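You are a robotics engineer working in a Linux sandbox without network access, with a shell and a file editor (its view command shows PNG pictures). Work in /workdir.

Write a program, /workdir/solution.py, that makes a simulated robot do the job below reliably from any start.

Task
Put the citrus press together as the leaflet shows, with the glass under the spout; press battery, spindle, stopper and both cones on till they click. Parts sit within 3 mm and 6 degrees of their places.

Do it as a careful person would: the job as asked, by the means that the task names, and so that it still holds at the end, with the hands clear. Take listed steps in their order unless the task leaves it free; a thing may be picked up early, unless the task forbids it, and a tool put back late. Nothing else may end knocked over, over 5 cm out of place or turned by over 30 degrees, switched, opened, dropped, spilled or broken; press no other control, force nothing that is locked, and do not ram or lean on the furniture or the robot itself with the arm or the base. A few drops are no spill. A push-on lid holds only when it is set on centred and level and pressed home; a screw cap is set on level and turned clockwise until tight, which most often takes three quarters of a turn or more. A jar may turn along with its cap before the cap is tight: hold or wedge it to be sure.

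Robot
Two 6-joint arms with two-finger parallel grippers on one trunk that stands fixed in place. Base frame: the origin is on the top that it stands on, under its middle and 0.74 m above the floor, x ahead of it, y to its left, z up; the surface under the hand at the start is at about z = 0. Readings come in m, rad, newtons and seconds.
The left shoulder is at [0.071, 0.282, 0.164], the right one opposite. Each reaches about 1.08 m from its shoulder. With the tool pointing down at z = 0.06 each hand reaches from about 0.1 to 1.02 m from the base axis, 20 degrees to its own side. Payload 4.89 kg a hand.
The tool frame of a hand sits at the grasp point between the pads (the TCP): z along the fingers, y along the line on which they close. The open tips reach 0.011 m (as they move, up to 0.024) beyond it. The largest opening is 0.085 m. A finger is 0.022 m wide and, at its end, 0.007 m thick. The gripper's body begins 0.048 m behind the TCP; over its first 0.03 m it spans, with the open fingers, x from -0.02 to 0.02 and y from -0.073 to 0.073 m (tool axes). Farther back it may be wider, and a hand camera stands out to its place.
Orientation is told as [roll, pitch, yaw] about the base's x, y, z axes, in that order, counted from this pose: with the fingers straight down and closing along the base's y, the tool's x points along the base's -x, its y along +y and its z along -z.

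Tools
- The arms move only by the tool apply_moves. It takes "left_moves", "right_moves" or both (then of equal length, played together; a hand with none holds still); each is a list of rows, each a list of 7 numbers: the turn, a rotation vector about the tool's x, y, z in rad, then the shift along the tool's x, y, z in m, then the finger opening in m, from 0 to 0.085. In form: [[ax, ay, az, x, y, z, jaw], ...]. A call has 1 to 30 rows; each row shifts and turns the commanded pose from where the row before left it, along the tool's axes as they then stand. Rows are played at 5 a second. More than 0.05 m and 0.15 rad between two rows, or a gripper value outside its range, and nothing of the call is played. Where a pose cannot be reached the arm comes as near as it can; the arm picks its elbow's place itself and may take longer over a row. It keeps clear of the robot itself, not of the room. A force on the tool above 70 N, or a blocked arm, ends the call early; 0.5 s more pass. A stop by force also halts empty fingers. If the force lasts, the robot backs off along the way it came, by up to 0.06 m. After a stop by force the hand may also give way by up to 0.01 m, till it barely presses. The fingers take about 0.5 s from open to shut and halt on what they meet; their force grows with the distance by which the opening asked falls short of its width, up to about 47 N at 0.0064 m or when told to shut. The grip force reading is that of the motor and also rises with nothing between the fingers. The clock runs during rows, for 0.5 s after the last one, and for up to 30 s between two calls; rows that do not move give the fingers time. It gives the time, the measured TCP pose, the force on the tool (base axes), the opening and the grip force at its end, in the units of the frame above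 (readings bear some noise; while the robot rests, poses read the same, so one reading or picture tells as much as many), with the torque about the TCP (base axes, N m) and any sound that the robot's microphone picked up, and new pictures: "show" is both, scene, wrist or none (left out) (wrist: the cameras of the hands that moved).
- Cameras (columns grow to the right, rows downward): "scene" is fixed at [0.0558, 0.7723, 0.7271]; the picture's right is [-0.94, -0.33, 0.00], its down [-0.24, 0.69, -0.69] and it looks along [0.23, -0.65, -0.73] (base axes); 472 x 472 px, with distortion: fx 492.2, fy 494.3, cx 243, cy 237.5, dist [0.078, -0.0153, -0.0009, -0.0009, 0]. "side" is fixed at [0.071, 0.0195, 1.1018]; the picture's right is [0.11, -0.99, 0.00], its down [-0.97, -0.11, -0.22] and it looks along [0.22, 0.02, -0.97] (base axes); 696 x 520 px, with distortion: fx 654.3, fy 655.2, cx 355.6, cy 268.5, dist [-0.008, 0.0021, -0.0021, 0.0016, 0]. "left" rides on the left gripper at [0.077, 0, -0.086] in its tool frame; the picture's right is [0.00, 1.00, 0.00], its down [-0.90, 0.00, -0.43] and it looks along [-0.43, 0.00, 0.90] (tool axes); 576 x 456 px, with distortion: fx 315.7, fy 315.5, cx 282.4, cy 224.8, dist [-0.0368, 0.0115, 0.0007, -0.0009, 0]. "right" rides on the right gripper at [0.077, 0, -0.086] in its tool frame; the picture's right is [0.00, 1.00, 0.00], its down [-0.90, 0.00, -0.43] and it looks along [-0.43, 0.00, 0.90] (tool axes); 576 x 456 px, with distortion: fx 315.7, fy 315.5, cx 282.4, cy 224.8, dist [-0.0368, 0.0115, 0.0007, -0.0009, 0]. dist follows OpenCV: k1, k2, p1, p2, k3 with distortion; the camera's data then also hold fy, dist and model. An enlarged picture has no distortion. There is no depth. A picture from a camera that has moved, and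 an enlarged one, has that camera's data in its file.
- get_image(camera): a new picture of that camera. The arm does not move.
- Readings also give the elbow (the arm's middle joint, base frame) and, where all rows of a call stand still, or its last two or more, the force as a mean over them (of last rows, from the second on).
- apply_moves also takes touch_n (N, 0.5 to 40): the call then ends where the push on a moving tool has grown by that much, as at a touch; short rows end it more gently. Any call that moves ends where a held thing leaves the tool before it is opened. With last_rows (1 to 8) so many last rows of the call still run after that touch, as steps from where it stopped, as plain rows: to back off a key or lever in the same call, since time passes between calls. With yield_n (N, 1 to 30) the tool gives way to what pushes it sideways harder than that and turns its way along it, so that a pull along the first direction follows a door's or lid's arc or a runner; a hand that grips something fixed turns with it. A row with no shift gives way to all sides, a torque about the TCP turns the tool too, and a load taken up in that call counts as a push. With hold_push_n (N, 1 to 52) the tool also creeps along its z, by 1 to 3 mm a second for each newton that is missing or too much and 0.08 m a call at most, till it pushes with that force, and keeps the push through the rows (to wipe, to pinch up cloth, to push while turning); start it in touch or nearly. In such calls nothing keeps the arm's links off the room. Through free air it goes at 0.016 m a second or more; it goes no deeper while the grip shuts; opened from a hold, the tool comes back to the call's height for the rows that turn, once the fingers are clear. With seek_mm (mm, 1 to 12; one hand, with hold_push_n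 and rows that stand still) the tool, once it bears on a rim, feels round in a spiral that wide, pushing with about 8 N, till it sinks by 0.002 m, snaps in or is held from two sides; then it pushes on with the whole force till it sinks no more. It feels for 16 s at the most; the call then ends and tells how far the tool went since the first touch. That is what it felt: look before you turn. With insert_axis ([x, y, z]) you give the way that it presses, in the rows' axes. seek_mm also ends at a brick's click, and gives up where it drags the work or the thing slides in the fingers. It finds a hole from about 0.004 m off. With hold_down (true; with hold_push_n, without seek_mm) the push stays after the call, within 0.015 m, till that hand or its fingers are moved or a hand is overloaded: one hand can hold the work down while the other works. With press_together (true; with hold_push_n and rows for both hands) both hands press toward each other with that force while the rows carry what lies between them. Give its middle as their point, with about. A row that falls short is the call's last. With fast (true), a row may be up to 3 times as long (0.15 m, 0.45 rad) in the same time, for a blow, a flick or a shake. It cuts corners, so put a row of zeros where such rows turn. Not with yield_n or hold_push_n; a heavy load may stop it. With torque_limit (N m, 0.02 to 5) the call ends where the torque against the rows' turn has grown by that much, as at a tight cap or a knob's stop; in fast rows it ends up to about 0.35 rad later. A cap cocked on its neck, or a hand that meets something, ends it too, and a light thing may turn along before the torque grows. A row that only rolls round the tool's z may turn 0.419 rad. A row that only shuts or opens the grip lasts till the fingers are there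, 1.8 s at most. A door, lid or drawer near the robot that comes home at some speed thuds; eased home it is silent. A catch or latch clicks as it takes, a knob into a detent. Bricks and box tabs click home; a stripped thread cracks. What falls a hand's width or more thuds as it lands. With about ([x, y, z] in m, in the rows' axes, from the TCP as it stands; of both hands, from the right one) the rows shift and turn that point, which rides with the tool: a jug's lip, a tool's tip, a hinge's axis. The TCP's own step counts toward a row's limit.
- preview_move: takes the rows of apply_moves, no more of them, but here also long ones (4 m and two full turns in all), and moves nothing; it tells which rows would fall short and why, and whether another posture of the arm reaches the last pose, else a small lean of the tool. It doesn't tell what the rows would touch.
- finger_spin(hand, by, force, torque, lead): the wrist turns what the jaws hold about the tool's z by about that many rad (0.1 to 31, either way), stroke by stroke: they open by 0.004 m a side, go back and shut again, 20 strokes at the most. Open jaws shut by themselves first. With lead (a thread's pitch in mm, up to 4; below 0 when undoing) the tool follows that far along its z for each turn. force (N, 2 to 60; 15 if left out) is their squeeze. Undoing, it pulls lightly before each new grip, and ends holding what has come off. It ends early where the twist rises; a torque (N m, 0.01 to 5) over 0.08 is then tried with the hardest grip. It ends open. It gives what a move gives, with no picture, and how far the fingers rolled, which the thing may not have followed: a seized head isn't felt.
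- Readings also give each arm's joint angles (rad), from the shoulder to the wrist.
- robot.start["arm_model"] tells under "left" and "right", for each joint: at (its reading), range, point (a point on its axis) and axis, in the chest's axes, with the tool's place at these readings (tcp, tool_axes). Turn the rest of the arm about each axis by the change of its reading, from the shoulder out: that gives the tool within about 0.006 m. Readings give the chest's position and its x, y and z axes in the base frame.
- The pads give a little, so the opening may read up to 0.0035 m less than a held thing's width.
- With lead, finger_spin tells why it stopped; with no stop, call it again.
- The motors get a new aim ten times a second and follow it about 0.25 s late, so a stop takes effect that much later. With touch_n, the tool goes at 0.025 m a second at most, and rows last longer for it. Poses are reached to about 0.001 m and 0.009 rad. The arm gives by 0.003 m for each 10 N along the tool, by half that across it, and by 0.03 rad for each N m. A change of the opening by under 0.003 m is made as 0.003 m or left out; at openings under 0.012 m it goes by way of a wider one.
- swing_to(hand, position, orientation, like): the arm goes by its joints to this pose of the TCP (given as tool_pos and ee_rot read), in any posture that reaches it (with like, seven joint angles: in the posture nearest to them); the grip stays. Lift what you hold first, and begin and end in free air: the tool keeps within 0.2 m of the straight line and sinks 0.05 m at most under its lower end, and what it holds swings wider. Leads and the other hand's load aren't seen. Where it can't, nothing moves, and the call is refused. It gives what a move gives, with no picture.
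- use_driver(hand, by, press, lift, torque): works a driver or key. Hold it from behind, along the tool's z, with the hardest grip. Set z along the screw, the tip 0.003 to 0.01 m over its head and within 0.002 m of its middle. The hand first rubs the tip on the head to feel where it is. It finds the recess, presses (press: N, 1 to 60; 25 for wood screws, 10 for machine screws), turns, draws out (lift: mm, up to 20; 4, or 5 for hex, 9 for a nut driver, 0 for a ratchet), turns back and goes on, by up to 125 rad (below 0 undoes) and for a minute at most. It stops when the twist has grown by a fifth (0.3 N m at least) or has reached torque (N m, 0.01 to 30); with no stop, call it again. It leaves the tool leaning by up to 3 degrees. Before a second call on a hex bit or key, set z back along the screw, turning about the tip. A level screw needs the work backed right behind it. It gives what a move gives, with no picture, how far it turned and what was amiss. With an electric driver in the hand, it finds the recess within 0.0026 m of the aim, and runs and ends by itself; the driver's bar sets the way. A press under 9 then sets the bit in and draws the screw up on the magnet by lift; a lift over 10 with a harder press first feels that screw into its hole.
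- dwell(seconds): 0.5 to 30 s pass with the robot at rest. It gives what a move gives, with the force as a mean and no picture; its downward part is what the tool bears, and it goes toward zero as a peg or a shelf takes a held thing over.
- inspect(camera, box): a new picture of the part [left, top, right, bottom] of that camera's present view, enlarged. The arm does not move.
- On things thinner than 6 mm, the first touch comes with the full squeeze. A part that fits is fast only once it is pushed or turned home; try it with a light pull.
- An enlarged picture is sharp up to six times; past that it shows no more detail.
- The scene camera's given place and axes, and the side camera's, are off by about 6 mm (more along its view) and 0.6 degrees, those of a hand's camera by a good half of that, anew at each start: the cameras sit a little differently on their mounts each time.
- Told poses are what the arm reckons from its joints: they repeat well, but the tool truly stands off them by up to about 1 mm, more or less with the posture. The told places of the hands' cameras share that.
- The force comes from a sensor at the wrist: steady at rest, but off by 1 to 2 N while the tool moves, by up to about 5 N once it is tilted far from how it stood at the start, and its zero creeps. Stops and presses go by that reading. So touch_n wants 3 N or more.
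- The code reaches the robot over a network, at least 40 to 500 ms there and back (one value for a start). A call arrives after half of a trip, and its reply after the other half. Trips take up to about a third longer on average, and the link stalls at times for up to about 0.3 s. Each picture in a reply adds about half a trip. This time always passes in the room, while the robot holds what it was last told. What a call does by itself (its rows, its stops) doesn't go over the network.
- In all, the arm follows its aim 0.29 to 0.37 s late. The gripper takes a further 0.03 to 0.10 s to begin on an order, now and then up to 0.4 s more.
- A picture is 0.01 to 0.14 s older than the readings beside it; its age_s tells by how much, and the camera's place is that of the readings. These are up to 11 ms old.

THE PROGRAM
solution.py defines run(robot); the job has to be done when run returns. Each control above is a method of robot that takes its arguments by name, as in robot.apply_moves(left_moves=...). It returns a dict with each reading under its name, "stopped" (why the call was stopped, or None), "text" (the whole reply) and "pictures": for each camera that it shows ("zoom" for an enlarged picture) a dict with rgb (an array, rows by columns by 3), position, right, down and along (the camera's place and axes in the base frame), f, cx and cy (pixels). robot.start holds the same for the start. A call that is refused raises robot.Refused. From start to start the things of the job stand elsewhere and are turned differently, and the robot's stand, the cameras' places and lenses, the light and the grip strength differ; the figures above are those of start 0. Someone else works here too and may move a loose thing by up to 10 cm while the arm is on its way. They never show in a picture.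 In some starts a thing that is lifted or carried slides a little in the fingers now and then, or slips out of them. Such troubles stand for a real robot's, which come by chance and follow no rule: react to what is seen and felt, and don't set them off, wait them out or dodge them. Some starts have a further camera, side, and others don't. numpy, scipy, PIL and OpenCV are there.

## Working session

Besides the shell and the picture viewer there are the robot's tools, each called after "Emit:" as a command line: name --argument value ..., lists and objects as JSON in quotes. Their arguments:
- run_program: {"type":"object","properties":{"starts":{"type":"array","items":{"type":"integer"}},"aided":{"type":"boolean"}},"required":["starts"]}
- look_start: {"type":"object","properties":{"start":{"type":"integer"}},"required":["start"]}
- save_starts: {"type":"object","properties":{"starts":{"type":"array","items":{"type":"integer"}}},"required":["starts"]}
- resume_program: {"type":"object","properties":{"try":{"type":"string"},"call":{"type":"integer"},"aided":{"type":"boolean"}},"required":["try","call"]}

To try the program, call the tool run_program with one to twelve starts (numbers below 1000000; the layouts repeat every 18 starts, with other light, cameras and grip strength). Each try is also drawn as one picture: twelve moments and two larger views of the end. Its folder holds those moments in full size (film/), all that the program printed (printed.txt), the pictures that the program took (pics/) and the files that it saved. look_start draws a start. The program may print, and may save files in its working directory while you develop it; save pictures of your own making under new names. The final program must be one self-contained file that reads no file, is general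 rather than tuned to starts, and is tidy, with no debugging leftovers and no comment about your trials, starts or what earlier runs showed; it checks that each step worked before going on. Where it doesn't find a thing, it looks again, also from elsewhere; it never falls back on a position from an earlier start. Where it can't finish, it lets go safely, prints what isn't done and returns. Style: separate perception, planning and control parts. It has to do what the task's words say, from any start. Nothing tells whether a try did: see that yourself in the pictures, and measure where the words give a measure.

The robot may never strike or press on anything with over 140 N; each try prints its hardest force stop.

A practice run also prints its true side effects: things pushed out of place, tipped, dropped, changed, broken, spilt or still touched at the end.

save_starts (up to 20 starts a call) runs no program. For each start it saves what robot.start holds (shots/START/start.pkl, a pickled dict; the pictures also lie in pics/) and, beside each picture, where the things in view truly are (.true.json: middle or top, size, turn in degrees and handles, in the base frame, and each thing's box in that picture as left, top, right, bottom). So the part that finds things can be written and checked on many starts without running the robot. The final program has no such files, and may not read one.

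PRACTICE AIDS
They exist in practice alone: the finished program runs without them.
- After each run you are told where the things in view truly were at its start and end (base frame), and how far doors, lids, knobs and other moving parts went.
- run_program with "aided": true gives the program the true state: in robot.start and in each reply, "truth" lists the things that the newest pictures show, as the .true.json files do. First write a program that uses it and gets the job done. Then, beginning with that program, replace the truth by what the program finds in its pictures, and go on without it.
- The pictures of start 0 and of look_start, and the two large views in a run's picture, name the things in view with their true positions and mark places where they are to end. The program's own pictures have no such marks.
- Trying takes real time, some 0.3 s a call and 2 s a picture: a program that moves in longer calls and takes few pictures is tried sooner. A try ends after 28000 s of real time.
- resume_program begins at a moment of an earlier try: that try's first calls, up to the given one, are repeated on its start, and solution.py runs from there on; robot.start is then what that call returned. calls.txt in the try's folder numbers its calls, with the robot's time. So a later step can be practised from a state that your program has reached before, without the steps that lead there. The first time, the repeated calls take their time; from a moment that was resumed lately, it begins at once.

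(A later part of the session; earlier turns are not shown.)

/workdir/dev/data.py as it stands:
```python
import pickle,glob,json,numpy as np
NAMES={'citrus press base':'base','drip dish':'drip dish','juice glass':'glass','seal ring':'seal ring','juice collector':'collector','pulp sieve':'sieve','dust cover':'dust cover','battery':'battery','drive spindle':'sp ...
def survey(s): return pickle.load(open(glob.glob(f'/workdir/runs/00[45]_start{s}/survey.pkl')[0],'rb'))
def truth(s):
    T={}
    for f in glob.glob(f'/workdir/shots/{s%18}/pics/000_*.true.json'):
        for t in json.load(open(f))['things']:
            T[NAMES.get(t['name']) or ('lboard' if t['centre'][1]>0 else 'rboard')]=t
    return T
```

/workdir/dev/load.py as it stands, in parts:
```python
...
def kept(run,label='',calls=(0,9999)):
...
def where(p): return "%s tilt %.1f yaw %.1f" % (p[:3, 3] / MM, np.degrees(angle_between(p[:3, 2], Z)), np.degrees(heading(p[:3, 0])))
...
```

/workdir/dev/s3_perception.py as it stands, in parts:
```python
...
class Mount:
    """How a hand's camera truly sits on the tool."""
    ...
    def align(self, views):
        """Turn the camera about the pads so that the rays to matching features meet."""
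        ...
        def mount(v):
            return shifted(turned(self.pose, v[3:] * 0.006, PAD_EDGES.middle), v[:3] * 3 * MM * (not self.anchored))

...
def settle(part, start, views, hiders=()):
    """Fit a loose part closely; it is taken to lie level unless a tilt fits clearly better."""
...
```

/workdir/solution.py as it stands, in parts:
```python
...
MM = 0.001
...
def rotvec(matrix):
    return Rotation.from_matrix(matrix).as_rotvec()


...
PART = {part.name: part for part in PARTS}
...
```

View /tmp/m.png

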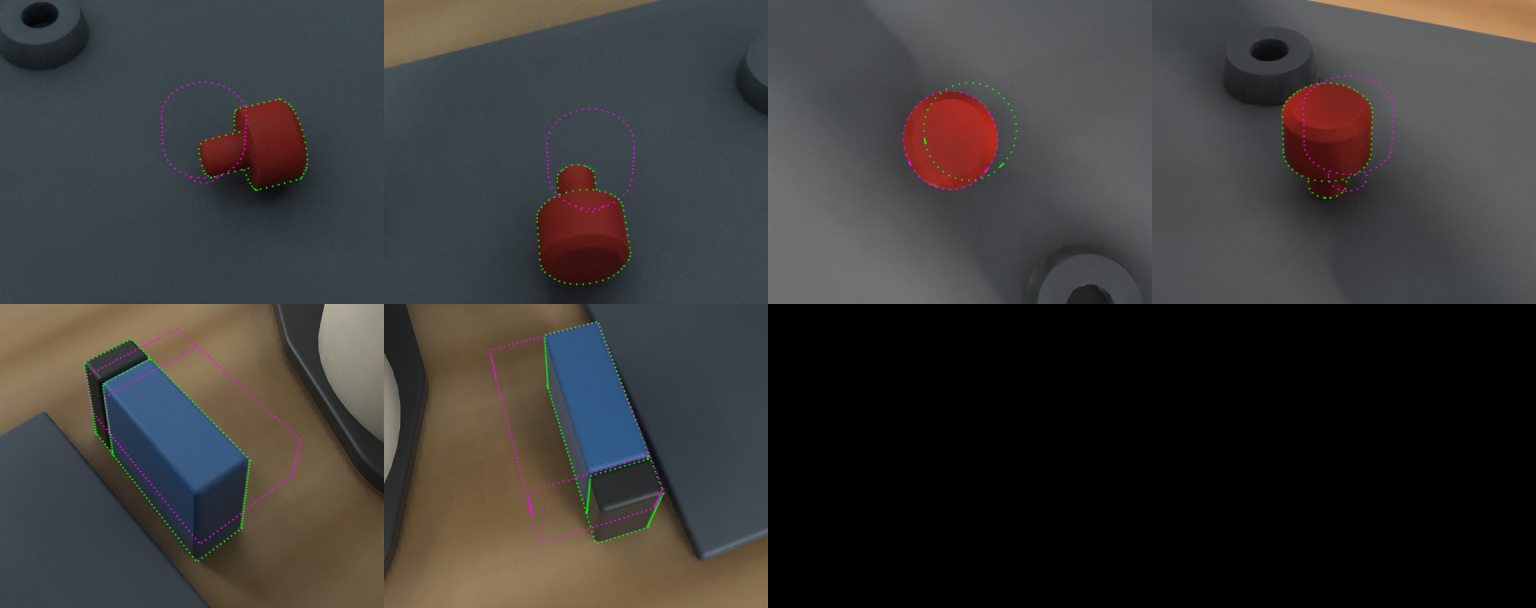

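```bash
cd /workdir/runs; head -8 024_start58/log.txt | cut -c1-130; grep -h "pads\|align" 026*/log.txt 029*/log.txt 030*/log.txt | awk '{printf "%s %s | ", $3, $4} END{print ""}'
```

```text
   4     6 ===== battery
   4     6 @
   9    10 pads 0.92 d[ 0.8  0.8 -5. ] r[-0.  0.  0.]
  24    32 align 752 0.83 d[-0.2  3.2  1.7] r[ 0.4 -0.4  0.1]
  30    40 pads 0.90 d[-0.2  2.5 -2.9] r[ 0.  -0.  -0.1]
  45    63 align 463 0.58 d[ 0.1 -2.4  2.7] r[-0.1  0.2  0.2]
  45    63 base 0.50 [274.1 -63.2   0.7] tilt 0.0 yaw -79.2
  45    63 small cone 0.67 [ 229.3 -304.1    9.2] tilt 0.0 yaw -0.0
pads 0.90 | align 0.48 | pads 0.92 | align 0.79 | pads 0.89 | align 0.81 | pads 0.86 | align 0.80 | pads 0.89 | align 0.68 | pads 0.87 | align 0.62 | pads 0.89 | align 0.67 | pads 0.85 | align 0.70 | pads 0.89 | align 0.81 | pads 0.86 | align 0.81 | pads 0.89 | align 0.88 | pads 0.92 | align 0.56 | pads 0.91 | align 0.82 | pads 0.89 | align 0.54 | pads 0.92 | align 0.63 | pads 0.87 | align 1.06 | pads 0.88 | align 0.61 | pads 0.84 | align 0.94 | pads 0.90 | align 0.54 | pads 0.86 | align 0.79 | pads 0.88 | align 0.83 | pads 0.91 | align 0.78 | pads 0.91 | align 0.65 | pads 0.90 | align 0.50 | pads 0.90 | align 0.53 | pads 0.92 | align 0.81 | pads 0.88 | align 0.74 | pads 0.91 | align 0.89 | pads 0.90 | align 0.52 | pads 0.90 | align 0.65 | pads 0.90 | align 0.71 | pads 0.84 | align 0.80 | pads 0.89 | align 0.77 | pads 0.89 | align 0.80 | pads 0.90 | align 0.81 | pads 0.88 | align 0.63 | 
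```

```bash
cd /workdir/dev; diff <(sed -n '/def align/,/self.pose = mount/p' ../runs/024_start58/solution.py) <(sed -n '/def align/,/self.pose = mount/p' s3_perception.py); grep "close look" ../runs/024_start58/log.txt | cut -c1-120; cat > /tmp/a.py <<'E'
from load import *
run='024_start58'
V=kept(run,'survey')[0]['views'];L=[v for v in V if np.allclose(v.mount.pose,V[0].mount.pose)];m=Mount();m.pose=old=L[0].mount.pose;m.anchored=True;m.align(L)
print(len(L),np.degrees(rotvec(m.pose[:3,:3]@old[:3,:3].T)),(m.pose-old)[:3,3]/MM)
for k in kept(run,' look'):
    name,pose=k['things'][0];p=PART[name]
    if np.allclose(k['views'][0].mount.pose,old):
        a=settle(p,pose,k['views'])
        for v in k['views']: v.mount=m
        b=settle(p,pose,k['views']);print(name,'%.2f %.2f'%(a.score,b.score),where(a.pose),where(b.pose))
E
./r /tmp/a.py
```

```text
31,32c31
<             play = 0.1 * MM if self.anchored else 3 * MM
<             return shifted(turned(self.pose, v[3:] * 0.006, PAD_EDGES.middle), v[:3] * play)
---
>             return shifted(turned(self.pose, v[3:] * 0.006, PAD_EDGES.middle), v[:3] * 3 * MM * (not self.anchored))
34,35c33,35
<         def misfit(v):
<             return np.concatenate([meet(mount(v), *pair)[0] for pair in pairs] + [0.3 * v])
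---
>         def misfit(v, scale):
>             misses = np.concatenate([meet(mount(v), *pair)[0] for pair in pairs])
>             return np.r_[np.sign(misses) * np.sqrt(np.log1p((misses / scale) ** 2)), 2 * v]
37,40c37,41
<         rough = least_squares(misfit, np.zeros(6), loss="soft_l1", f_scale=1.0)
<         fine = least_squares(misfit, rough.x, loss="cauchy", f_scale=0.4)
<         log("align", len(fine.fun), np.median(np.abs(fine.fun)), change(CAMERA_MOUNT, mount(fine.x)))  # DEV
<         self.pose = mount(fine.x)
---
>         state = np.zeros(6)
>         for scale in (3.0, 1.0):
>             state = least_squares(misfit, state, args=(scale,)).x
>         log("align", np.median(np.abs(misfit(state, 1.0))), change(CAMERA_MOUNT, mount(state)))  # DEV
>         self.pose = mount(state)
  51   103 close look 0.72 [ 290.2 -448.    18.1] tilt 90.0 yaw -129.3 d[ 0.3 -0.  -0.2] r[-0. -0.  0.]
  69   139 close look 0.65 [ 349.7 -451.3   17.9] tilt 90.0 yaw -131.5 d[-0.1 -0.5 -0.5] r[-0. -0. -0.]
  89   179 close look 0.53 [ 492.3 -373.    10. ] tilt 90.0 yaw 134.8 d[-0.3  0.3  0.6] r[-0.3 -0.2  0. ]
 116   232 close look 0.71 [ 220.2 -403.7   11.7] tilt 0.0 yaw 0.0 d[ 2.4 -1.8  3.6] r[0. 0. 0.]
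 175   354 close look 0.78 [ 246.9 -467.8    8.1] tilt 0.0 yaw 44.8 d[-2.8  2.5 -4.4] r[ 0.1 -0.2  0. ]
 204   408 close look 0.67 [ 415.6 -462.     8.3] tilt 17.6 yaw 0.3 d[0.1 0.3 0.4] r[ 0.2  0.2 -0. ]
 234   466 close look 0.56 [471.3  54.4  16. ] tilt 96.0 yaw 47.0 d[-0.7  0.9  2.9] r[ 0.   0.  -0.5]
 264   522 close look 0.50 [162.4 296.1   9.9] tilt 18.5 yaw 0.1 d[ 3.8 -0.7  4.9] r[0.3 0.5 0.1]
 309   594 close look 0.84 [347.7 151.8   8.7] tilt 0.0 yaw 179.9 d[-1.2 -1.2 -0.5] r[-0.   0.  -0.2]
 339   645 close look 0.45 [244.1 255.3  13.1] tilt 0.0 yaw -0.0 d[1.  1.7 5.8] r[-0.  0. -0.]
 368   694 close look 0.48 [406.6 308.   12.3] tilt 0.0 yaw 0.0 d[ 1.3 -0.3  2.7] r[ 0. -0.  0.]
 403   748 close look 0.76 [273.  -62.9 120. ] tilt 0.0 yaw -79.3 d[ 1.6 -0.3 -4.3] r[0.3 0.1 0. ]
 432   793 close look 0.73 [ 228.7 -304.     8.8] tilt 0.0 yaw -0.0 d[-0.6  0.1 -0.4] r[ 0. -0.  0.]
 457   840 close look 0.74 [ 314.6 -392.3    7.4] tilt 0.0 yaw 0.0 d[ 0.1 -0.1 -0.2] r[ 0. -0.  0.]
 482   883 close look 0.52 [ 334.7 -287.8    7.3] tilt 0.0 yaw 0.0 d[-0.2  0.8 -1.4] r[-0.  0.  0.]
6 [ 0.01 -0.01  0.01] [0.01 0.02 0.01]
drip dish 0.71 0.71 [ 220.25 -403.67   11.68] tilt 0.0 yaw 0.0 [ 220.23 -403.67   11.69] tilt 0.0 yaw 0.0
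spindle 0.56 0.56 [471.32  54.37  16.13] tilt 96.0 yaw 47.0 [471.32  54.35  16.16] tilt 96.0 yaw 47.1
seal ring 0.50 0.50 [162.47 296.04   9.99] tilt 18.5 yaw 0.1 [162.48 296.03   9.99] tilt 18.5 yaw 0.1
stopper 0.45 0.45 [244.13 255.26  13.31] tilt 0.0 yaw 0.0 [244.17 255.22  13.19] tilt 0.0 yaw 0.0
sieve 0.48 0.49 [406.65 308.05  12.25] tilt 0.0 yaw 0.0 [406.65 308.03  12.24] tilt 0.0 yaw 0.0
```

```bash
cd /workdir && ls && ls dev && wc -l dev/s*.py && cat dev/build.sh
```

```text
dev
pics
runs
shots
solution.py
start0
a.py
build.sh
cal.py
cal8.pkl
data.py
dev.py
drop.py
ed.py
ex1.py
ex2.py
ex3.py
fails.py
falls.pkl
fing.py
fl.py
gs.py
h.py
lib0.py
load.py
m1.py
m2.py
meas.py
mkfall.py
mkfall2.py
mont.py
mounts.pkl
old
opt.py
r
rz.py
s1_geometry.py
s2_parts.py
s3_perception.py
s4_planning.py
s5_control.py
s6_scout.py
s7_job.py
scores.py
sv.py
t.py
t2.py
t3.py
t4.py
t5.py
t7.py
vm.py
why.py
x1.py
   304 dev/s1_geometry.py
   278 dev/s2_parts.py
   630 dev/s3_perception.py
   541 dev/s4_planning.py
   152 dev/s5_control.py
   180 dev/s6_scout.py
   361 dev/s7_job.py
    10 dev/scores.py
     5 dev/sv.py
  2461 total
#!/bin/bash
# build.sh: dev build; build.sh RUN CALL [last part]: dev build for resuming; FINAL=1 build.sh: without the DEV lines
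cd /workdir/dev
if [ -n "$FINAL" ]; then cat s[1-9]*_*.py | grep -v '# DEV$' > ../solution.py; else cat s[1-9]*_*.py dev.py $X > ../solution.py; fi
if [ -n "$1" ]; then d=$(ls -d /workdir/runs/*$1* | head -1); sed -i "s|_RESUME = None  # RESUME|_RESUME = ('$d', $2${3:+, '$3'})|" ../solution.py; fi
python3 -m py_compile ../solution.py && wc -l ../solution.py; rm -rf ../__pycache__
```

```bash
cd /workdir && cat dev/s1_geometry.py dev/s2_parts.py
```

```text
import math
from dataclasses import dataclass, replace
from functools import cache, cached_property
from itertools import product

import cv2
import numpy as np
from scipy.optimize import least_squares
from scipy.spatial.transform import Rotation

# ======================================================================================
# Geometry: poses and solids
# ======================================================================================

MM = 0.001
X, Y, Z = np.eye(3)
DOWN = np.diag([-1.0, 1.0, -1.0])       # tool axes with the fingers straight down
HANDS = ("left", "right")


def rot(vector):
    return cv2.Rodrigues(np.asarray(vector, float))[0]


def rotvec(matrix):
    return Rotation.from_matrix(matrix).as_rotvec()


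def unit(v):
    v = np.asarray(v, float)
    return v / np.maximum(np.linalg.norm(v, axis=-1, keepdims=True), 1e-12)


def wrap(angle):
    return (angle + np.pi) % (2 * np.pi) - np.pi


def frame(position=(0, 0, 0), axes=np.eye(3)):
    pose = np.eye(4)
    pose[:3, :3], pose[:3, 3] = axes, position
    return pose


def inv(pose):
    return frame(-pose[:3, :3].T @ pose[:3, 3], pose[:3, :3].T)


def apply(pose, points):
    return np.asarray(points, float) @ pose[:3, :3].T + pose[:3, 3]


def shifted(pose, offset):
    return frame(pose[:3, 3] + offset, pose[:3, :3])


def turned(pose, vector, about):
    """The pose after a turn by a rotation vector about a point, both in the outer frame."""
    turn = rot(vector)
    return frame(about + turn @ (pose[:3, 3] - about), turn @ pose[:3, :3])


def angle_between(a, b):
    return math.atan2(np.linalg.norm(np.cross(a, b)), np.dot(a, b))


def turn_between(a, b):
    """The shortest rotation vector that takes direction a to direction b."""
    axis = np.cross(a, b)
    if np.linalg.norm(axis) < 1e-9:
        axis = np.cross(a, X if abs(a[0]) < 0.9 else Y)
    return unit(axis) * angle_between(a, b)


def heading(vector):
    return math.atan2(vector[1], vector[0])


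def gap(a, b):
    """Distance and angle between two poses."""
    return np.linalg.norm(a[:3, 3] - b[:3, 3]), np.linalg.norm(rotvec(a[:3, :3].T @ b[:3, :3]))


def between(a, b, share):
    turn = rot(share * rotvec(b[:3, :3] @ a[:3, :3].T))
    return frame(a[:3, 3] + share * (b[:3, 3] - a[:3, 3]), turn @ a[:3, :3])


def along_line(a, b, spacing):
    count = max(1, int(np.linalg.norm(b - a) / spacing))
    return a + np.outer((np.arange(count) + 0.5) / count, b - a)


def polygon_distance(points, corners):
    """Signed distance of 2D points from a closed polygon, below zero inside."""
    sides = np.roll(corners, -1, 0) - corners
    rel = points[:, None] - corners
    share = np.clip((rel * sides).sum(2) / np.maximum((sides ** 2).sum(1), 1e-12), 0, 1)
    distance = np.sqrt(((rel - share[..., None] * sides) ** 2).sum(2).min(1))
    straddles = (rel[..., 1] < 0) != (rel[..., 1] < sides[:, 1])
    beside = (rel[..., 0] * sides[:, 1] - rel[..., 1] * sides[:, 0]) * sides[:, 1] < 0
    return np.where((straddles & beside).sum(1) % 2 == 1, -distance, distance)


class Lathe:
    """A solid of revolution about z.

    profile: its (radius, height) corners in mm, counter-clockwise. creases: the corners that
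    show as a line even where they aren't on the silhouette. notch: half the angle of a gap at +x.
    """

    def __init__(self, profile, creases=(), centre=(0, 0), notch=0.0):
        self.profile = np.array(profile, float) * MM
        self.creases, self.notch = creases, notch
        self.centre = np.array([*centre, 0.0]) * MM
        self.sides = np.roll(self.profile, -1, 0) - self.profile
        self.normals = unit(self.sides[:, ::-1] * [1, -1])

    def outline(self, eye, spacing):
        """Points on the edges seen from eye: places, tangents and outward normals."""
        eye = eye - self.centre
        reach, bearing = math.hypot(eye[0], eye[1]), heading(eye)
        pieces = []
        for k, (r, z) in enumerate(self.profile):
            if r <= 0:
                continue
            count = max(8, int(2 * np.pi * r / spacing))
            angles = (np.arange(count) + 0.5) * 2 * np.pi / count
            before, after = self.normals[k - 1], self.normals[k]
            ray = np.stack([reach * np.cos(angles - bearing) - r, np.full(count, eye[2] - z)], 1)
            convex = before[0] * after[1] - before[1] * after[0] > 0
            silhouette = ((ray @ before > 0) != (ray @ after > 0)) & convex
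            keep = silhouette | ((k in self.creases) & (ray @ before > 0) & (ray @ after > 0))
            out = np.stack([np.cos(angles), np.sin(angles), np.zeros(count)], 1)[keep]
            middle = unit(before + after)
            pieces.append((r * out + z * Z, out[:, [1, 0, 2]] * [-1, 1, 0], middle[0] * out + middle[1] * Z))
        for (r, z), side, (nr, nz) in zip(self.profile, self.sides, self.normals):
            if nr < 1e-3 or np.linalg.norm(side) < spacing / 2:
                continue
            cosine = (nr * r - nz * (eye[2] - z)) / (nr * reach + 1e-12)
            for sign in (1, -1) if abs(cosine) < 1 else ():
                angle = bearing + sign * math.acos(cosine)
                out = np.array([math.cos(angle), math.sin(angle), 0])
                start, step = r * out + z * Z, side[0] * out + side[1] * Z
                places = along_line(start, start + step, spacing)
                ones = np.ones((len(places), 1))
                pieces.append((places, ones * unit(step), ones * (nr * out + nz * Z)))
        places, tangents, normals = (np.concatenate(a) for a in zip(*pieces))
        keep = np.abs(np.arctan2(places[:, 1], places[:, 0])) >= self.notch
        return places[keep] + self.centre, tangents[keep], normals[keep]

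    def hides(self, points, eye):
        start, ray = (points - self.centre)[:, None], (eye - points)[:, None]
        (r0, z0), (nr, nz) = self.profile.T, self.normals.T
        flat = np.abs(nr) < 1e-6
        p, q = nr * r0 - nz * (start[..., 2] - z0), -nz * ray[..., 2]
        a = nr ** 2 * (ray[..., :2] ** 2).sum(2) - q * q
        b = nr ** 2 * (ray[..., :2] * start[..., :2]).sum(2) - p * q
        c = nr ** 2 * (start[..., :2] ** 2).sum(2) - p * p
        disc = np.where(flat, 0.0, b * b - a * c)
        root, hidden = np.sqrt(np.maximum(disc, 0)), np.zeros(len(points), bool)
        for sign in (1, -1):
            t = (sign * root - b) / np.where(np.abs(a) < 1e-14, 1e-14, a)
            hit = start + t[..., None] * ray
            dr, dz = np.hypot(hit[..., 0], hit[..., 1]) - r0, hit[..., 2] - z0
            share = (dr * self.sides[:, 0] + dz * self.sides[:, 1]) / (self.sides ** 2).sum(1)
            on_side = (disc >= 0) & (share >= 0) & (share <= 1) & (np.abs(dr * nr + dz * nz) < 1e-5)
            hidden |= (on_side & (t > 0) & (t < 1)).any(1)
        return hidden

    def distance(self, points):
        rel = points - self.centre
        return polygon_distance(np.stack([np.hypot(rel[:, 0], rel[:, 1]), rel[:, 2]], 1), self.profile)

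    def corners(self):
        angles = np.linspace(0, 2 * np.pi, 24, endpoint=False)
        out = np.stack([np.cos(angles), np.sin(angles), 0 * angles], 1)
        return np.concatenate([r * out + z * Z for r, z in self.profile if r > 0]) + self.centre


class Prism:
    """A convex upright prism: corners in mm, counter-clockwise, between two heights.

    rounding: the radius of its edges, by which its silhouette draws in.
    """

    def __init__(self, corners, bottom, top, creases=True, rounding=0.0):
        self.plan, self.bottom, self.top = np.array(corners, float) * MM, bottom * MM, top * MM
        self.creases, self.rounding = creases, rounding * MM
        sides = np.roll(self.plan, -1, 0) - self.plan
        walls = unit(np.c_[sides[:, 1], -sides[:, 0], np.zeros(len(sides))])
        self.normals = np.r_[walls, [Z, -Z]]
        self.offsets = np.r_[(walls[:, :2] * self.plan).sum(1), self.top, -self.bottom]

    def outline(self, eye, spacing):
        count, pieces = len(self.plan), []
        facing = self.normals @ eye > self.offsets
        for k in range(count):
            a, b = self.plan[k], self.plan[(k + 1) % count]
            for start, end, other in (((*a, self.top), (*b, self.top), count),
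                                      ((*a, self.bottom), (*b, self.bottom), count + 1),
                                      ((*a, self.bottom), (*a, self.top), (k - 1) % count)):
                if facing[k] != facing[other] or (self.creases and facing[k]):
                    start, end = np.array(start), np.array(end)
                    places = along_line(start, end, spacing)
                    ones = np.ones((len(places), 1))
                    pieces.append((places, ones * unit(end - start), ones * (self.normals[k] + self.normals[other])))
        places, tangents, corners = (np.concatenate(a) for a in zip(*pieces))
        outward = unit(np.cross(tangents, places - eye))
        outward *= np.sign((outward * corners).sum(1, keepdims=True))
        return places + self.rounding * (outward - corners), tangents, unit(corners)

    def hides(self, points, eye):
        rate = (eye - points) @ self.normals.T
        t = (self.offsets - self.rounding / 3 - points @ self.normals.T) / np.where(np.abs(rate) < 1e-12, 1e-12, rate)
        enter, leave = np.where(rate < 0, t, 0).max(1), np.where(rate >= 0, t, 1).min(1)
        return np.maximum(enter, 0) < np.minimum(leave, 1)

    def distance(self, points):
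        beyond = points @ self.normals.T - self.offsets
        side, end = beyond[:, :-2].max(1), beyond[:, -2:].max(1)
        return np.hypot(np.maximum(side, 0), np.maximum(end, 0)) + np.minimum(np.maximum(side, end), 0)

    def corners(self):
        rim = np.concatenate([np.linspace(a, b, 3, endpoint=False)
                              for a, b in zip(self.plan, np.roll(self.plan, -1, 0))])
        return np.concatenate([np.c_[rim, np.full(len(rim), z)] for z in (self.bottom, self.top)])


class Lines:
    """Straight edges, each from one point to another (mm), that always show and hide nothing."""

    def __init__(self, *ends):
        self.ends = np.array(ends, float) * MM

    def outline(self, eye, spacing):
        runs = [along_line(a, b, spacing) for a, b in self.ends]
        tangents = np.repeat(unit(self.ends[:, 1] - self.ends[:, 0]), [len(run) for run in runs], 0)
        return np.concatenate(runs), tangents, 0 * tangents

    def hides(self, points, eye):
        return np.zeros(len(points), bool)

    def corners(self):
        return self.ends.reshape(-1, 3)


def box(xs, ys, zs, **more):
    return Prism([(xs[0], ys[0]), (xs[1], ys[0]), (xs[1], ys[1]), (xs[0], ys[1])], *zs, **more)


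def cylinder(radius, bottom, top, **more):
    return Lathe([(0, bottom), (radius, bottom), (radius, top), (0, top)], **more)


class Shape:
    """A union of solids in a frame of its own.

    tints: the colours of its first solids. clear: the solids that hide nothing. flutes: how far
    its true outline wavers about theirs (mm).
    """

    def __init__(self, *solids, tints=(), clear=(), flutes=0.0):
        self.solids, self.tints, self.flutes = solids, tints, flutes * MM
        self.opaque = [solid for k, solid in enumerate(solids) if k not in clear]
        self.points = np.concatenate([s.corners() for s in solids])
        self.low, self.high = self.points.min(0), self.points.max(0)
        self.middle = (self.low + self.high) / 2
        self.radius = np.linalg.norm(self.points - self.middle, axis=1).max()

    def outline(self, eye, spacing):
        """Points on the visible edges: places, tangents, outward normals and the solid of each."""
        pieces = [solid.outline(eye, spacing) for solid in self.solids]
        owners = np.repeat(np.arange(len(pieces)), [len(piece[0]) for piece in pieces])
        places, tangents, normals = (np.concatenate(a) for a in zip(*pieces))
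        keep = ~self.hides(places + 0.2 * MM * normals, eye)
        return places[keep], tangents[keep], normals[keep], owners[keep]

    def hides(self, points, eye):
        hidden = np.zeros(len(points), bool)
        for solid in self.opaque:
            hidden |= solid.hides(points, eye)
        return hidden

    def distance(self, points):
        return np.min([s.distance(points) for s in self.solids], 0)


def clearances(points, room, obstacles, most=0.03):
    """For each point, how much more than its room it has to the table and the obstacles, up to most."""
    slack = np.minimum(points[:, 2] - room, most)
    low, high = points.min(0) - room.max() - most, points.max(0) + room.max() + most
    for shape, pose in obstacles:
        middle = apply(pose, shape.middle)
        if np.linalg.norm(middle - np.clip(middle, low, high)) < shape.radius:
            local = apply(inv(pose), points)
            near = np.flatnonzero(np.maximum(shape.low - local, local - shape.high).max(1) < room + most)
            if len(near):
                slack[near] = np.minimum(slack[near], shape.distance(local[near]) - room[near])
    return slack


def hull(points):
    """The convex outline of points as seen from above."""
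    return cv2.convexHull(np.float32(points[:, :2]))[:, 0]


# ======================================================================================
# The press and its parts (mm). Each part's frame has z up and its origin at the foot, as assembled.
# ======================================================================================

BOARD_TOP = 8 * MM

FOOT = [(-95.5, -22), (-93.5, -31), (-86, -39), (-30, -65), (30, -65), (122, -41.5), (133, -34),
        (137.5, -22)]
FOOT += [(x, -y) for x, y in reversed(FOOT)]

BASE = Shape(
    Prism(FOOT, 0.5, 11.5, creases=False),
    cylinder(60.9, 11.5, 99.7, creases=(1,)),
    Lathe([(57, 99.7), (60.9, 99.7), (60.9, 105.4), (57, 105.4)], creases=(2, 3), notch=0.2),
    Lathe([(5.3, 99.7), (12.9, 99.7), (12.9, 105.4), (6.2, 105.4), (5.3, 104.5)], creases=(1, 4)),
    box((60, 69.8), (-9, 9), (93, 99.7)),
    box((-89.7, -86.2), (-24, 24), (11.5, 43.5), creases=False),
    box((-64.8, -61.3), (-24, 24), (11.5, 43.5), creases=False),
    box((-89.7, -61.3), (20.7, 24), (11.5, 43.5), creases=False),
    box((-89.7, -61.3), (-24, -20.7), (11.5, 43.5), creases=False),
    Lathe([(34.7, 11.5), (37, 11.5), (37, 14.7), (34.7, 14.7)], creases=(3,), centre=(100, 0)))

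LEAFLET = Shape(Prism([(0, 0), (190, 0), (190, 262), (186, 265)], -210, 210), tints=("plain",))
LEAFLET_UPRIGHT = frame(axes=np.array([[1.0, 0, 0], [0, 0, -1], [0, 1, 0]]))
BOARD = Shape(box((-125, 125), (-145, 145), (0, 8), creases=False), tints=("plain",))
SOCKET = Shape(Lathe([(5.5, 0), (15, 0), (12.5, 13.5), (5.5, 13.5)], creases=(2, 3)))

ANY_PITCH = tuple(range(-180, 180, 10))
LEANING = tuple(range(-48, 49, 8))
OVERTURNED = tuple(pitch for pitch in ANY_PITCH if abs(pitch) > 50)
SLANTING = tuple(sign * pitch for pitch in range(36, 61, 6) for sign in (1, -1))


@dataclass(frozen=True)
class Grip:
    """A place on a part that the pads can pinch (mm)."""
    width: float
    low: float                  # the pads bear on the part from this height ...
    high: float                 # ... to this one
    wall: float = 0.0           # radius of the wall that is pinched; 0 for a grip right across
    azimuths: tuple = ()        # closing directions in degrees; none where any will do
    pitches: tuple = LEANING    # angles of the fingers from the part's downward axis, in degrees
    asides: tuple = (0,)        # how far toward the part's top the pads are set off, to take it with their corners
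    short: float = 0.0          # how far the fingers stay short of covering all of that
    squeeze: float = 10.0       # how far the opening asked falls short of the width
    plays: tuple = (15, 9, 5)   # how much wider the fingers may be on their way to it, the best first
    parting: float = 8.0        # how much wider they let go of it
    cost: float = 0.0
    shell: Shape = None         # the part's true walls, where its shape leaves out a hollow that a finger enters

    @property
    def release(self):
        return (self.width + self.parting) * MM


@dataclass(frozen=True)
class Part:
    name: str
    shape: Shape
    seat: tuple                 # place of its origin in the base's frame (mm)
    grips: tuple
    onto: str = "base"          # the part that takes it
    rests: tuple = (0,)         # tilts of its axis at which it lies still, in degrees
    upsets: tuple = (180,)      # further ones, after a fall
    stopovers: tuple = (0,)     # those in which it may be put down to change the grasp
    topples: tuple = ()         # slants from which it falls back onto its foot when let go
    symmetry: int = 0           # how many turns about z look alike; 0 for a round part
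    entry: float = 10.0         # how far above the end of its way in it first meets the press (mm)
    drop: tuple = ()            # where the fingers can't follow it home: it is let go so far aside and above (mm)
    clicks: bool = False
    shiny: bool = False         # from afar it shows by its highlight rather than by its outline
    turns_over: bool = False    # alike either way up

    @property
    def height(self):
        return self.shape.points[:, 2].max()


PARTS = (
    Part("battery", Shape(box((-10, 10), (-20, 20), (0, 52), creases=False, rounding=2),
                          box((-10, 10), (-20, 20), (52, 64), creases=False, rounding=2), tints=("blue", "dark")),
         (-75.5, 0, 15),
         (Grip(40, 42, 64, azimuths=(90, 270), pitches=ANY_PITCH),
          Grip(40, 21, 43, azimuths=(90, 270), pitches=ANY_PITCH, cost=1),
          Grip(20, 42, 64, azimuths=(0, 180), pitches=ANY_PITCH, cost=1)),
         rests=(0, 90, 180), upsets=(78, 102), stopovers=(0, 90), symmetry=2, entry=29, clicks=True),
    Part("drip dish", Shape(Lathe([(0, 0), (32.2, 0), (32.9, 12.7), (30.1, 12.7), (30.1, 2.8), (0, 2.8)],
                                  creases=(2, 3, 4))),
         (100, 0, 12), (Grip(66, 3, 12.5), Grip(65, 0, 8, pitches=OVERTURNED, asides=(0, -5, -9), cost=4)),
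         topples=(62, 74), entry=3),
    Part("glass", Shape(Lathe([(0, 0), (26, 0), (27.8, 71.6), (25, 71.6), (23, 6), (0, 6)], creases=(2, 3)),
                        cylinder(23, 5.9, 6), clear=(0, 1)),
         (100, 0, 15), (Grip(55, 48, 72, pitches=ANY_PITCH, squeeze=4),
                        Grip(54, 26, 50, pitches=ANY_PITCH, squeeze=4, cost=1)),
         upsets=(88.5, 180), stopovers=(0, 88.5), entry=10),
    Part("spindle", Shape(Lathe([(0, 0), (3.8, 0), (4.9, 1.1), (4.9, 18), (8.9, 18), (8.9, 23), (5, 23),
                                 (5, 60.5), (3.5, 62), (0, 62)], creases=(1, 4, 5, 8))),
         (0, 0, 88), (Grip(10, 38, 60, pitches=ANY_PITCH), Grip(10, 26, 46, pitches=ANY_PITCH, cost=0.5),
                      Grip(10, 1, 16, pitches=ANY_PITCH, cost=2)),
         rests=(96,), upsets=(0, 78, 108), stopovers=(96,), entry=18, clicks=True, shiny=True),
    Part("seal ring", Shape(Lathe([(14.5, 0), (18, 0), (19, 1), (19, 7.7), (17.9, 8.8), (14.5, 8.8)],
                                  creases=(5,)), tints=("red",)),
         (0, 0, 100), (Grip(7, 0.8, 8, wall=15.5, pitches=SLANTING, asides=(13,), short=2.3,
                            plays=(14, 9), parting=6),),
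         entry=36, drop=(7.2, 14), turns_over=True),
    Part("collector", Shape(
        Lathe([(20, 0), (55.8, 0), (55.8, 33.6), (52.9, 33.6), (52.9, 3), (22.9, 3), (22.9, 10.8),
               (14.1, 17.4), (10.9, 17.4), (10.9, 16), (20, 9)], creases=(2, 3, 6, 8)),
        box((55, 72), (-8, 8), (0.3, 9.6)),
        Lathe([(4.9, 0), (8.9, 0), (8.9, 13), (4.9, 13)], creases=(2, 3), centre=(80, 0))),
         (0, 0, 100),
         (Grip(3.5, 15, 34, wall=54.4, plays=(17, 11), parting=9.5),
          Grip(3.5, 15, 34, wall=54.4, azimuths=tuple(range(30, 360, 30)), pitches=(0, 30, -30, 50, -50),
               asides=(0, 8, 14), plays=(17, 11), parting=9.5, cost=4)),
         upsets=(90, 180), symmetry=1, entry=6),
    Part("stopper", Shape(Lathe([(0, 0), (3.4, 0), (4.4, 1), (4.4, 11.2), (9.9, 11.2), (9.9, 22), (8.6, 23.4),
                                 (0, 23.4)]), tints=("red",)),
         (80, 0, 103), (Grip(20, 12, 22, pitches=ANY_PITCH),), "collector",
         rests=(0, 180), upsets=(64, 90), stopovers=(0, 90), entry=10, clicks=True),
    Part("sieve", Shape(Lathe([(12, 0), (49, 0), (50, 1), (50, 14), (57.7, 14), (57.7, 27), (54.9, 27),
                               (54.9, 17), (47, 17), (47, 3), (12, 3)], creases=(5, 6, 7, 8, 10))),
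         (0, 0, 120), (Grip(3.5, 19, 27, wall=56.3, plays=(17, 11), parting=9.5),), "collector", entry=14),
    Part("small cone", Shape(Lathe([(0, 0), (25.9, 0), (25.9, 2.3), (21, 2.3), (20.7, 12), (16.5, 22.4),
                                    (10.3, 30), (2, 37), (0, 37)], creases=(2,)), tints=("yellow",), flutes=0.5),
         (0, 0, 126),
         (Grip(42, 4, 14), Grip(52, -2, 4.5, pitches=OVERTURNED, cost=4)),
         upsets=(116, 128, 138), topples=(25, 45), entry=24, clicks=True),
    Part("large cone", Shape(Lathe([(0, 0), (28.8, 0), (28.2, 8.2), (26.7, 17.7), (21.8, 27.2), (14, 38.5), (2, 48),
                                    (0, 48)]), tints=("orange",), flutes=0.8),
         (0, 0, 129), (Grip(57, 2.5, 12), Grip(57, 2.5, 12, pitches=OVERTURNED, cost=4)),
         upsets=(99, 117, 125), topples=(25, 45), entry=34, clicks=True),
    Part("dust cover", Shape(Lathe([(0, 0), (54.1, 0), (53.1, 25.4), (43, 36), (31.2, 46), (0, 46)]),
                             Lathe([(0, 45.7), (9, 45.7), (10, 59.5), (7.5, 62), (0, 62)], creases=(2,)), clear=(0,)),
         (0, 0, 137),
         (Grip(20, 49, 60),
          Grip(3, 0, 12, wall=53, pitches=OVERTURNED, asides=(0, -8, -13), plays=(17, 11), parting=14, cost=4,
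               shell=Shape(Lathe([(51.9, 0), (54.1, 0), (53.1, 25.4), (31.2, 46), (31.2, 43), (51, 24)])))),
         "sieve", upsets=(146, 180), topples=(48, 55), entry=10),
)
PART = {part.name: part for part in PARTS}


def seat_pose(part, base):
    return base @ frame(np.array(part.seat) * MM)


# ======================================================================================
# The robot's build
# ======================================================================================

JAW_MAX = 0.085
PEDESTALS = Shape(*(cylinder(66, 0, 200, centre=(71, y)) for y in (282, -282)))
CAMERA_MOUNT = frame((0.077, 0, -0.086), np.array([[0, -0.902, -0.431], [1, 0, 0], [0, -0.431, 0.902]])
                     / [1, math.hypot(0.902, 0.431), math.hypot(0.902, 0.431)])
PAD_EDGES = Shape(Lines(*[[(x, side * y, z) for x, y, z in ends] for side in (1, -1) for ends in (
    ((11, 43.9, -25.4), (11, 43.9, 7)), ((11, 49.1, -25.4), (11, 49.1, 7)), ((11, 44.6, -26.4), (11, 48.4, -26.4)),
    ((-10.8, 42.55, -25.4), (-10.8, 42.55, 7)), ((-6, 42.55, 10.85), (6, 42.55, 10.85)))]))     # with the jaws open


def tip_reach(opening):
    """How far the fingertips stand beyond the TCP; they swing back as they open."""
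    link = 0.06
    return 0.024 - link + math.sqrt(link ** 2 - (opening / 2 - 0.005) ** 2)


def finger_shape(opening):
    """The fingers as solids in the tool frame, for telling what they hide."""
    half, tip = opening / 2 / MM, tip_reach(opening) / MM
    solids = []
    for s in (1, -1):
        solids.append(box((-12, 12), sorted((s * (half - 0.3), s * (half + 9.5))), (tip - 40, tip + 1)))
        solids.append(box((-21, 21), sorted((s * (half + 1), s * (half + 33))), (tip - 75, tip - 33)))
    return Shape(*solids, box((-38, 38), (-40, 40), (-120, -62)))


@cache
def hand_spheres(opening):
    """The gripper and its camera as spheres in the tool frame: x, y, z, radius, margin to keep."""
    half, tip = opening / 2, tip_reach(opening)
    spheres = []
    for s in (1, -1):
        for x, back in product((-0.0105, -0.005, 0, 0.005, 0.0105), (0.0005, 0.006, 0.013, 0.022, 0.032)):
            spheres += [(x, s * (half + out), tip - back, 0.0005, 0.0008) for out in (0.0005, 0.0061)]
        for x, (out, back) in product((-0.007, 0, 0.007), ((0.009, 0.004), (0.0113, 0.01), (0.0118, 0.019),
                                                           (0.012, 0.028))):
            spheres.append((x, s * (half + out), tip - back, 0.0005, 0.0005))
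        for x in (-0.007, 0.007):
            spheres += [(x, s * (half + 0.008), tip - 0.038, 0.007, 0.0015),
                        (x, s * (half + 0.017), tip - 0.046, 0.007, 0.002),
                        (x, s * (half + 0.025), tip - 0.054, 0.008, 0.002),
                        (x, s * (half / 2 + 0.043), -0.064, 0.012, 0.003), (x, s * 0.052, -0.083, 0.016, 0.003)]
        for x in (-0.012, 0, 0.012):
            spheres += [(x, s * (half + 0.007), tip - 0.046, 0.008, 0.002),
                        (x, s * (half / 2 + 0.01), -0.058, 0.008, 0.002)]
        spheres += [(x, s * 0.018, -0.083, 0.02, 0.003) for x in (-0.014, 0.014)]
    spheres += [(0, 0, -0.108, 0.04, 0.004), (0, 0, -0.135, 0.042, 0.005), (0.05, 0, -0.11, 0.015, 0.006),
                (0.081, 0, -0.095, 0.027, 0.008)]
    return np.array(spheres)


class Chain:
    """Kinematics of one arm, with the elbow up and the wrist as it stands at the start."""

    UPPER, FORE, OFFSET, WRIST, TOOL = 0.425, 0.392, 0.134, 0.1, 0.242

    def __init__(self, hand, start):
        model = start["arm_model"][hand]
        self.side = 1 if hand == "right" else -1
        self.shoulder = np.array(start["chest position"]) + model["point"][0]
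        self.low, self.high = np.delete(np.array(model["range"]), 2, 0).T + [[0.05], [-0.05]]
        self.low[2], self.low[4], self.high[4] = 0.3, 0.3, np.pi - 0.3      # off the singular postures

    def joints_at(self, qs):
        """Sideways axis, elbow, three wrist points and tool poses for rows of joint angles."""
        qs = np.atleast_2d(qs)
        azimuth = self.side * qs[:, :1]
        ahead = np.cos(azimuth) * X + np.sin(azimuth) * Y
        aside = self.side * (np.cos(azimuth) * Y - np.sin(azimuth) * X)

        def leaning(angle):
            return np.sin(angle)[:, None] * ahead + np.cos(angle)[:, None] * Z

        elbow = self.shoulder + self.UPPER * leaning(qs[:, 1])
        first = elbow + self.FORE * leaning(qs[:, 1] + qs[:, 2])
        second = first + self.OFFSET * aside
        lean = qs[:, 1] + qs[:, 2] - qs[:, 3] + np.pi / 2
        link = leaning(lean)
        third = second + self.WRIST * link
        tz = np.cos(qs[:, 4:5]) * aside + np.sin(qs[:, 4:5]) * leaning(lean + np.pi / 2)
        tx = -np.cos(qs[:, 5:]) * link - self.side * np.sin(qs[:, 5:]) * np.cross(tz, link)
        tools = np.tile(np.eye(4), (len(qs), 1, 1))
        tools[:, :3] = np.stack([tx, np.cross(tz, tx), tz, third + self.TOOL * tz], 2)
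        return aside, elbow, first, second, third, tools

    def forward(self, qs):
        return self.joints_at(qs)[-1]

    def inverse(self, poses):
        """Joint angles for tool poses; rows of NaN where there are none."""
        poses = np.reshape(poses, (-1, 4, 4))
        tx, tz = poses[:, :3, 0], poses[:, :3, 2]
        third = poses[:, :3, 3] - self.TOOL * tz - self.shoulder
        reach = np.hypot(third[:, 0], third[:, 1])
        azimuth = (np.arctan2(third[:, 1], third[:, 0])
                   - self.side * np.arcsin(np.minimum(self.OFFSET / reach, 1)))[:, None]
        ahead = np.cos(azimuth) * X + np.sin(azimuth) * Y
        aside = self.side * (np.cos(azimuth) * Y - np.sin(azimuth) * X)
        lean = np.arctan2((tz * ahead).sum(1), tz[:, 2]) - np.pi / 2
        link = np.sin(lean)[:, None] * ahead + np.cos(lean)[:, None] * Z
        second = third - self.WRIST * link
        out, up = (second * ahead).sum(1), second[:, 2]
        cosine = (out ** 2 + up ** 2 - self.UPPER ** 2 - self.FORE ** 2) / (2 * self.UPPER * self.FORE)
        bend = np.arccos(np.clip(cosine, -1, 1))
        lift = np.arctan2(out, up) - np.arctan2(self.FORE * np.sin(bend), self.UPPER + self.FORE * np.cos(bend))
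        qs = np.stack([self.side * azimuth[:, 0], lift, bend, wrap(lift + bend + np.pi / 2 - lean - 1.8) + 1.8,
                       np.arccos(np.clip((tz * aside).sum(1), -1, 1)),
                       self.side * np.arctan2(-(tx * np.cross(tz, link)).sum(1), -(tx * link).sum(1))], 1)
        qs[(reach < self.OFFSET + 0.03) | (qs < self.low).any(1) | (qs > self.high).any(1)] = np.nan
        return qs

    def link_spheres(self, qs):
        """Spheres round the links, from the pedestal out: centres, radii, and the link of each."""
        aside, elbow, first, second, third, tools = self.joints_at(qs)
        shoulder = self.shoulder + 0 * elbow
        link, tz = (third - second) / self.WRIST, tools[:, :3, 2]
        tubes = ((shoulder - 0.13 * Z, shoulder + 0.015 * Z, 0.072, 3, 0),
                 (shoulder + 0.08 * aside, shoulder + 0.16 * aside, 0.068, 2, 0),
                 (shoulder + 0.138 * aside, elbow + 0.138 * aside, 0.058, 9, 0),
                 (elbow, elbow + 0.16 * aside, 0.066, 4, 1),
                 (elbow + 0.007 * aside, first + 0.007 * aside, 0.047, 9, 1),
                 (first - 0.02 * aside, second, 0.047, 5, 2),
                 (second - 0.03 * link, third, 0.047, 4, 2),
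                 (third - 0.03 * tz, third + 0.08 * tz, 0.046, 4, 3))
        centres = np.concatenate([np.linspace(a, b, n, axis=1) for a, b, _, n, _ in tubes], 1)
        counts = [tube[3] for tube in tubes]
        return centres, np.repeat([t[2] for t in tubes], counts), np.repeat([t[4] for t in tubes], counts), tools
```

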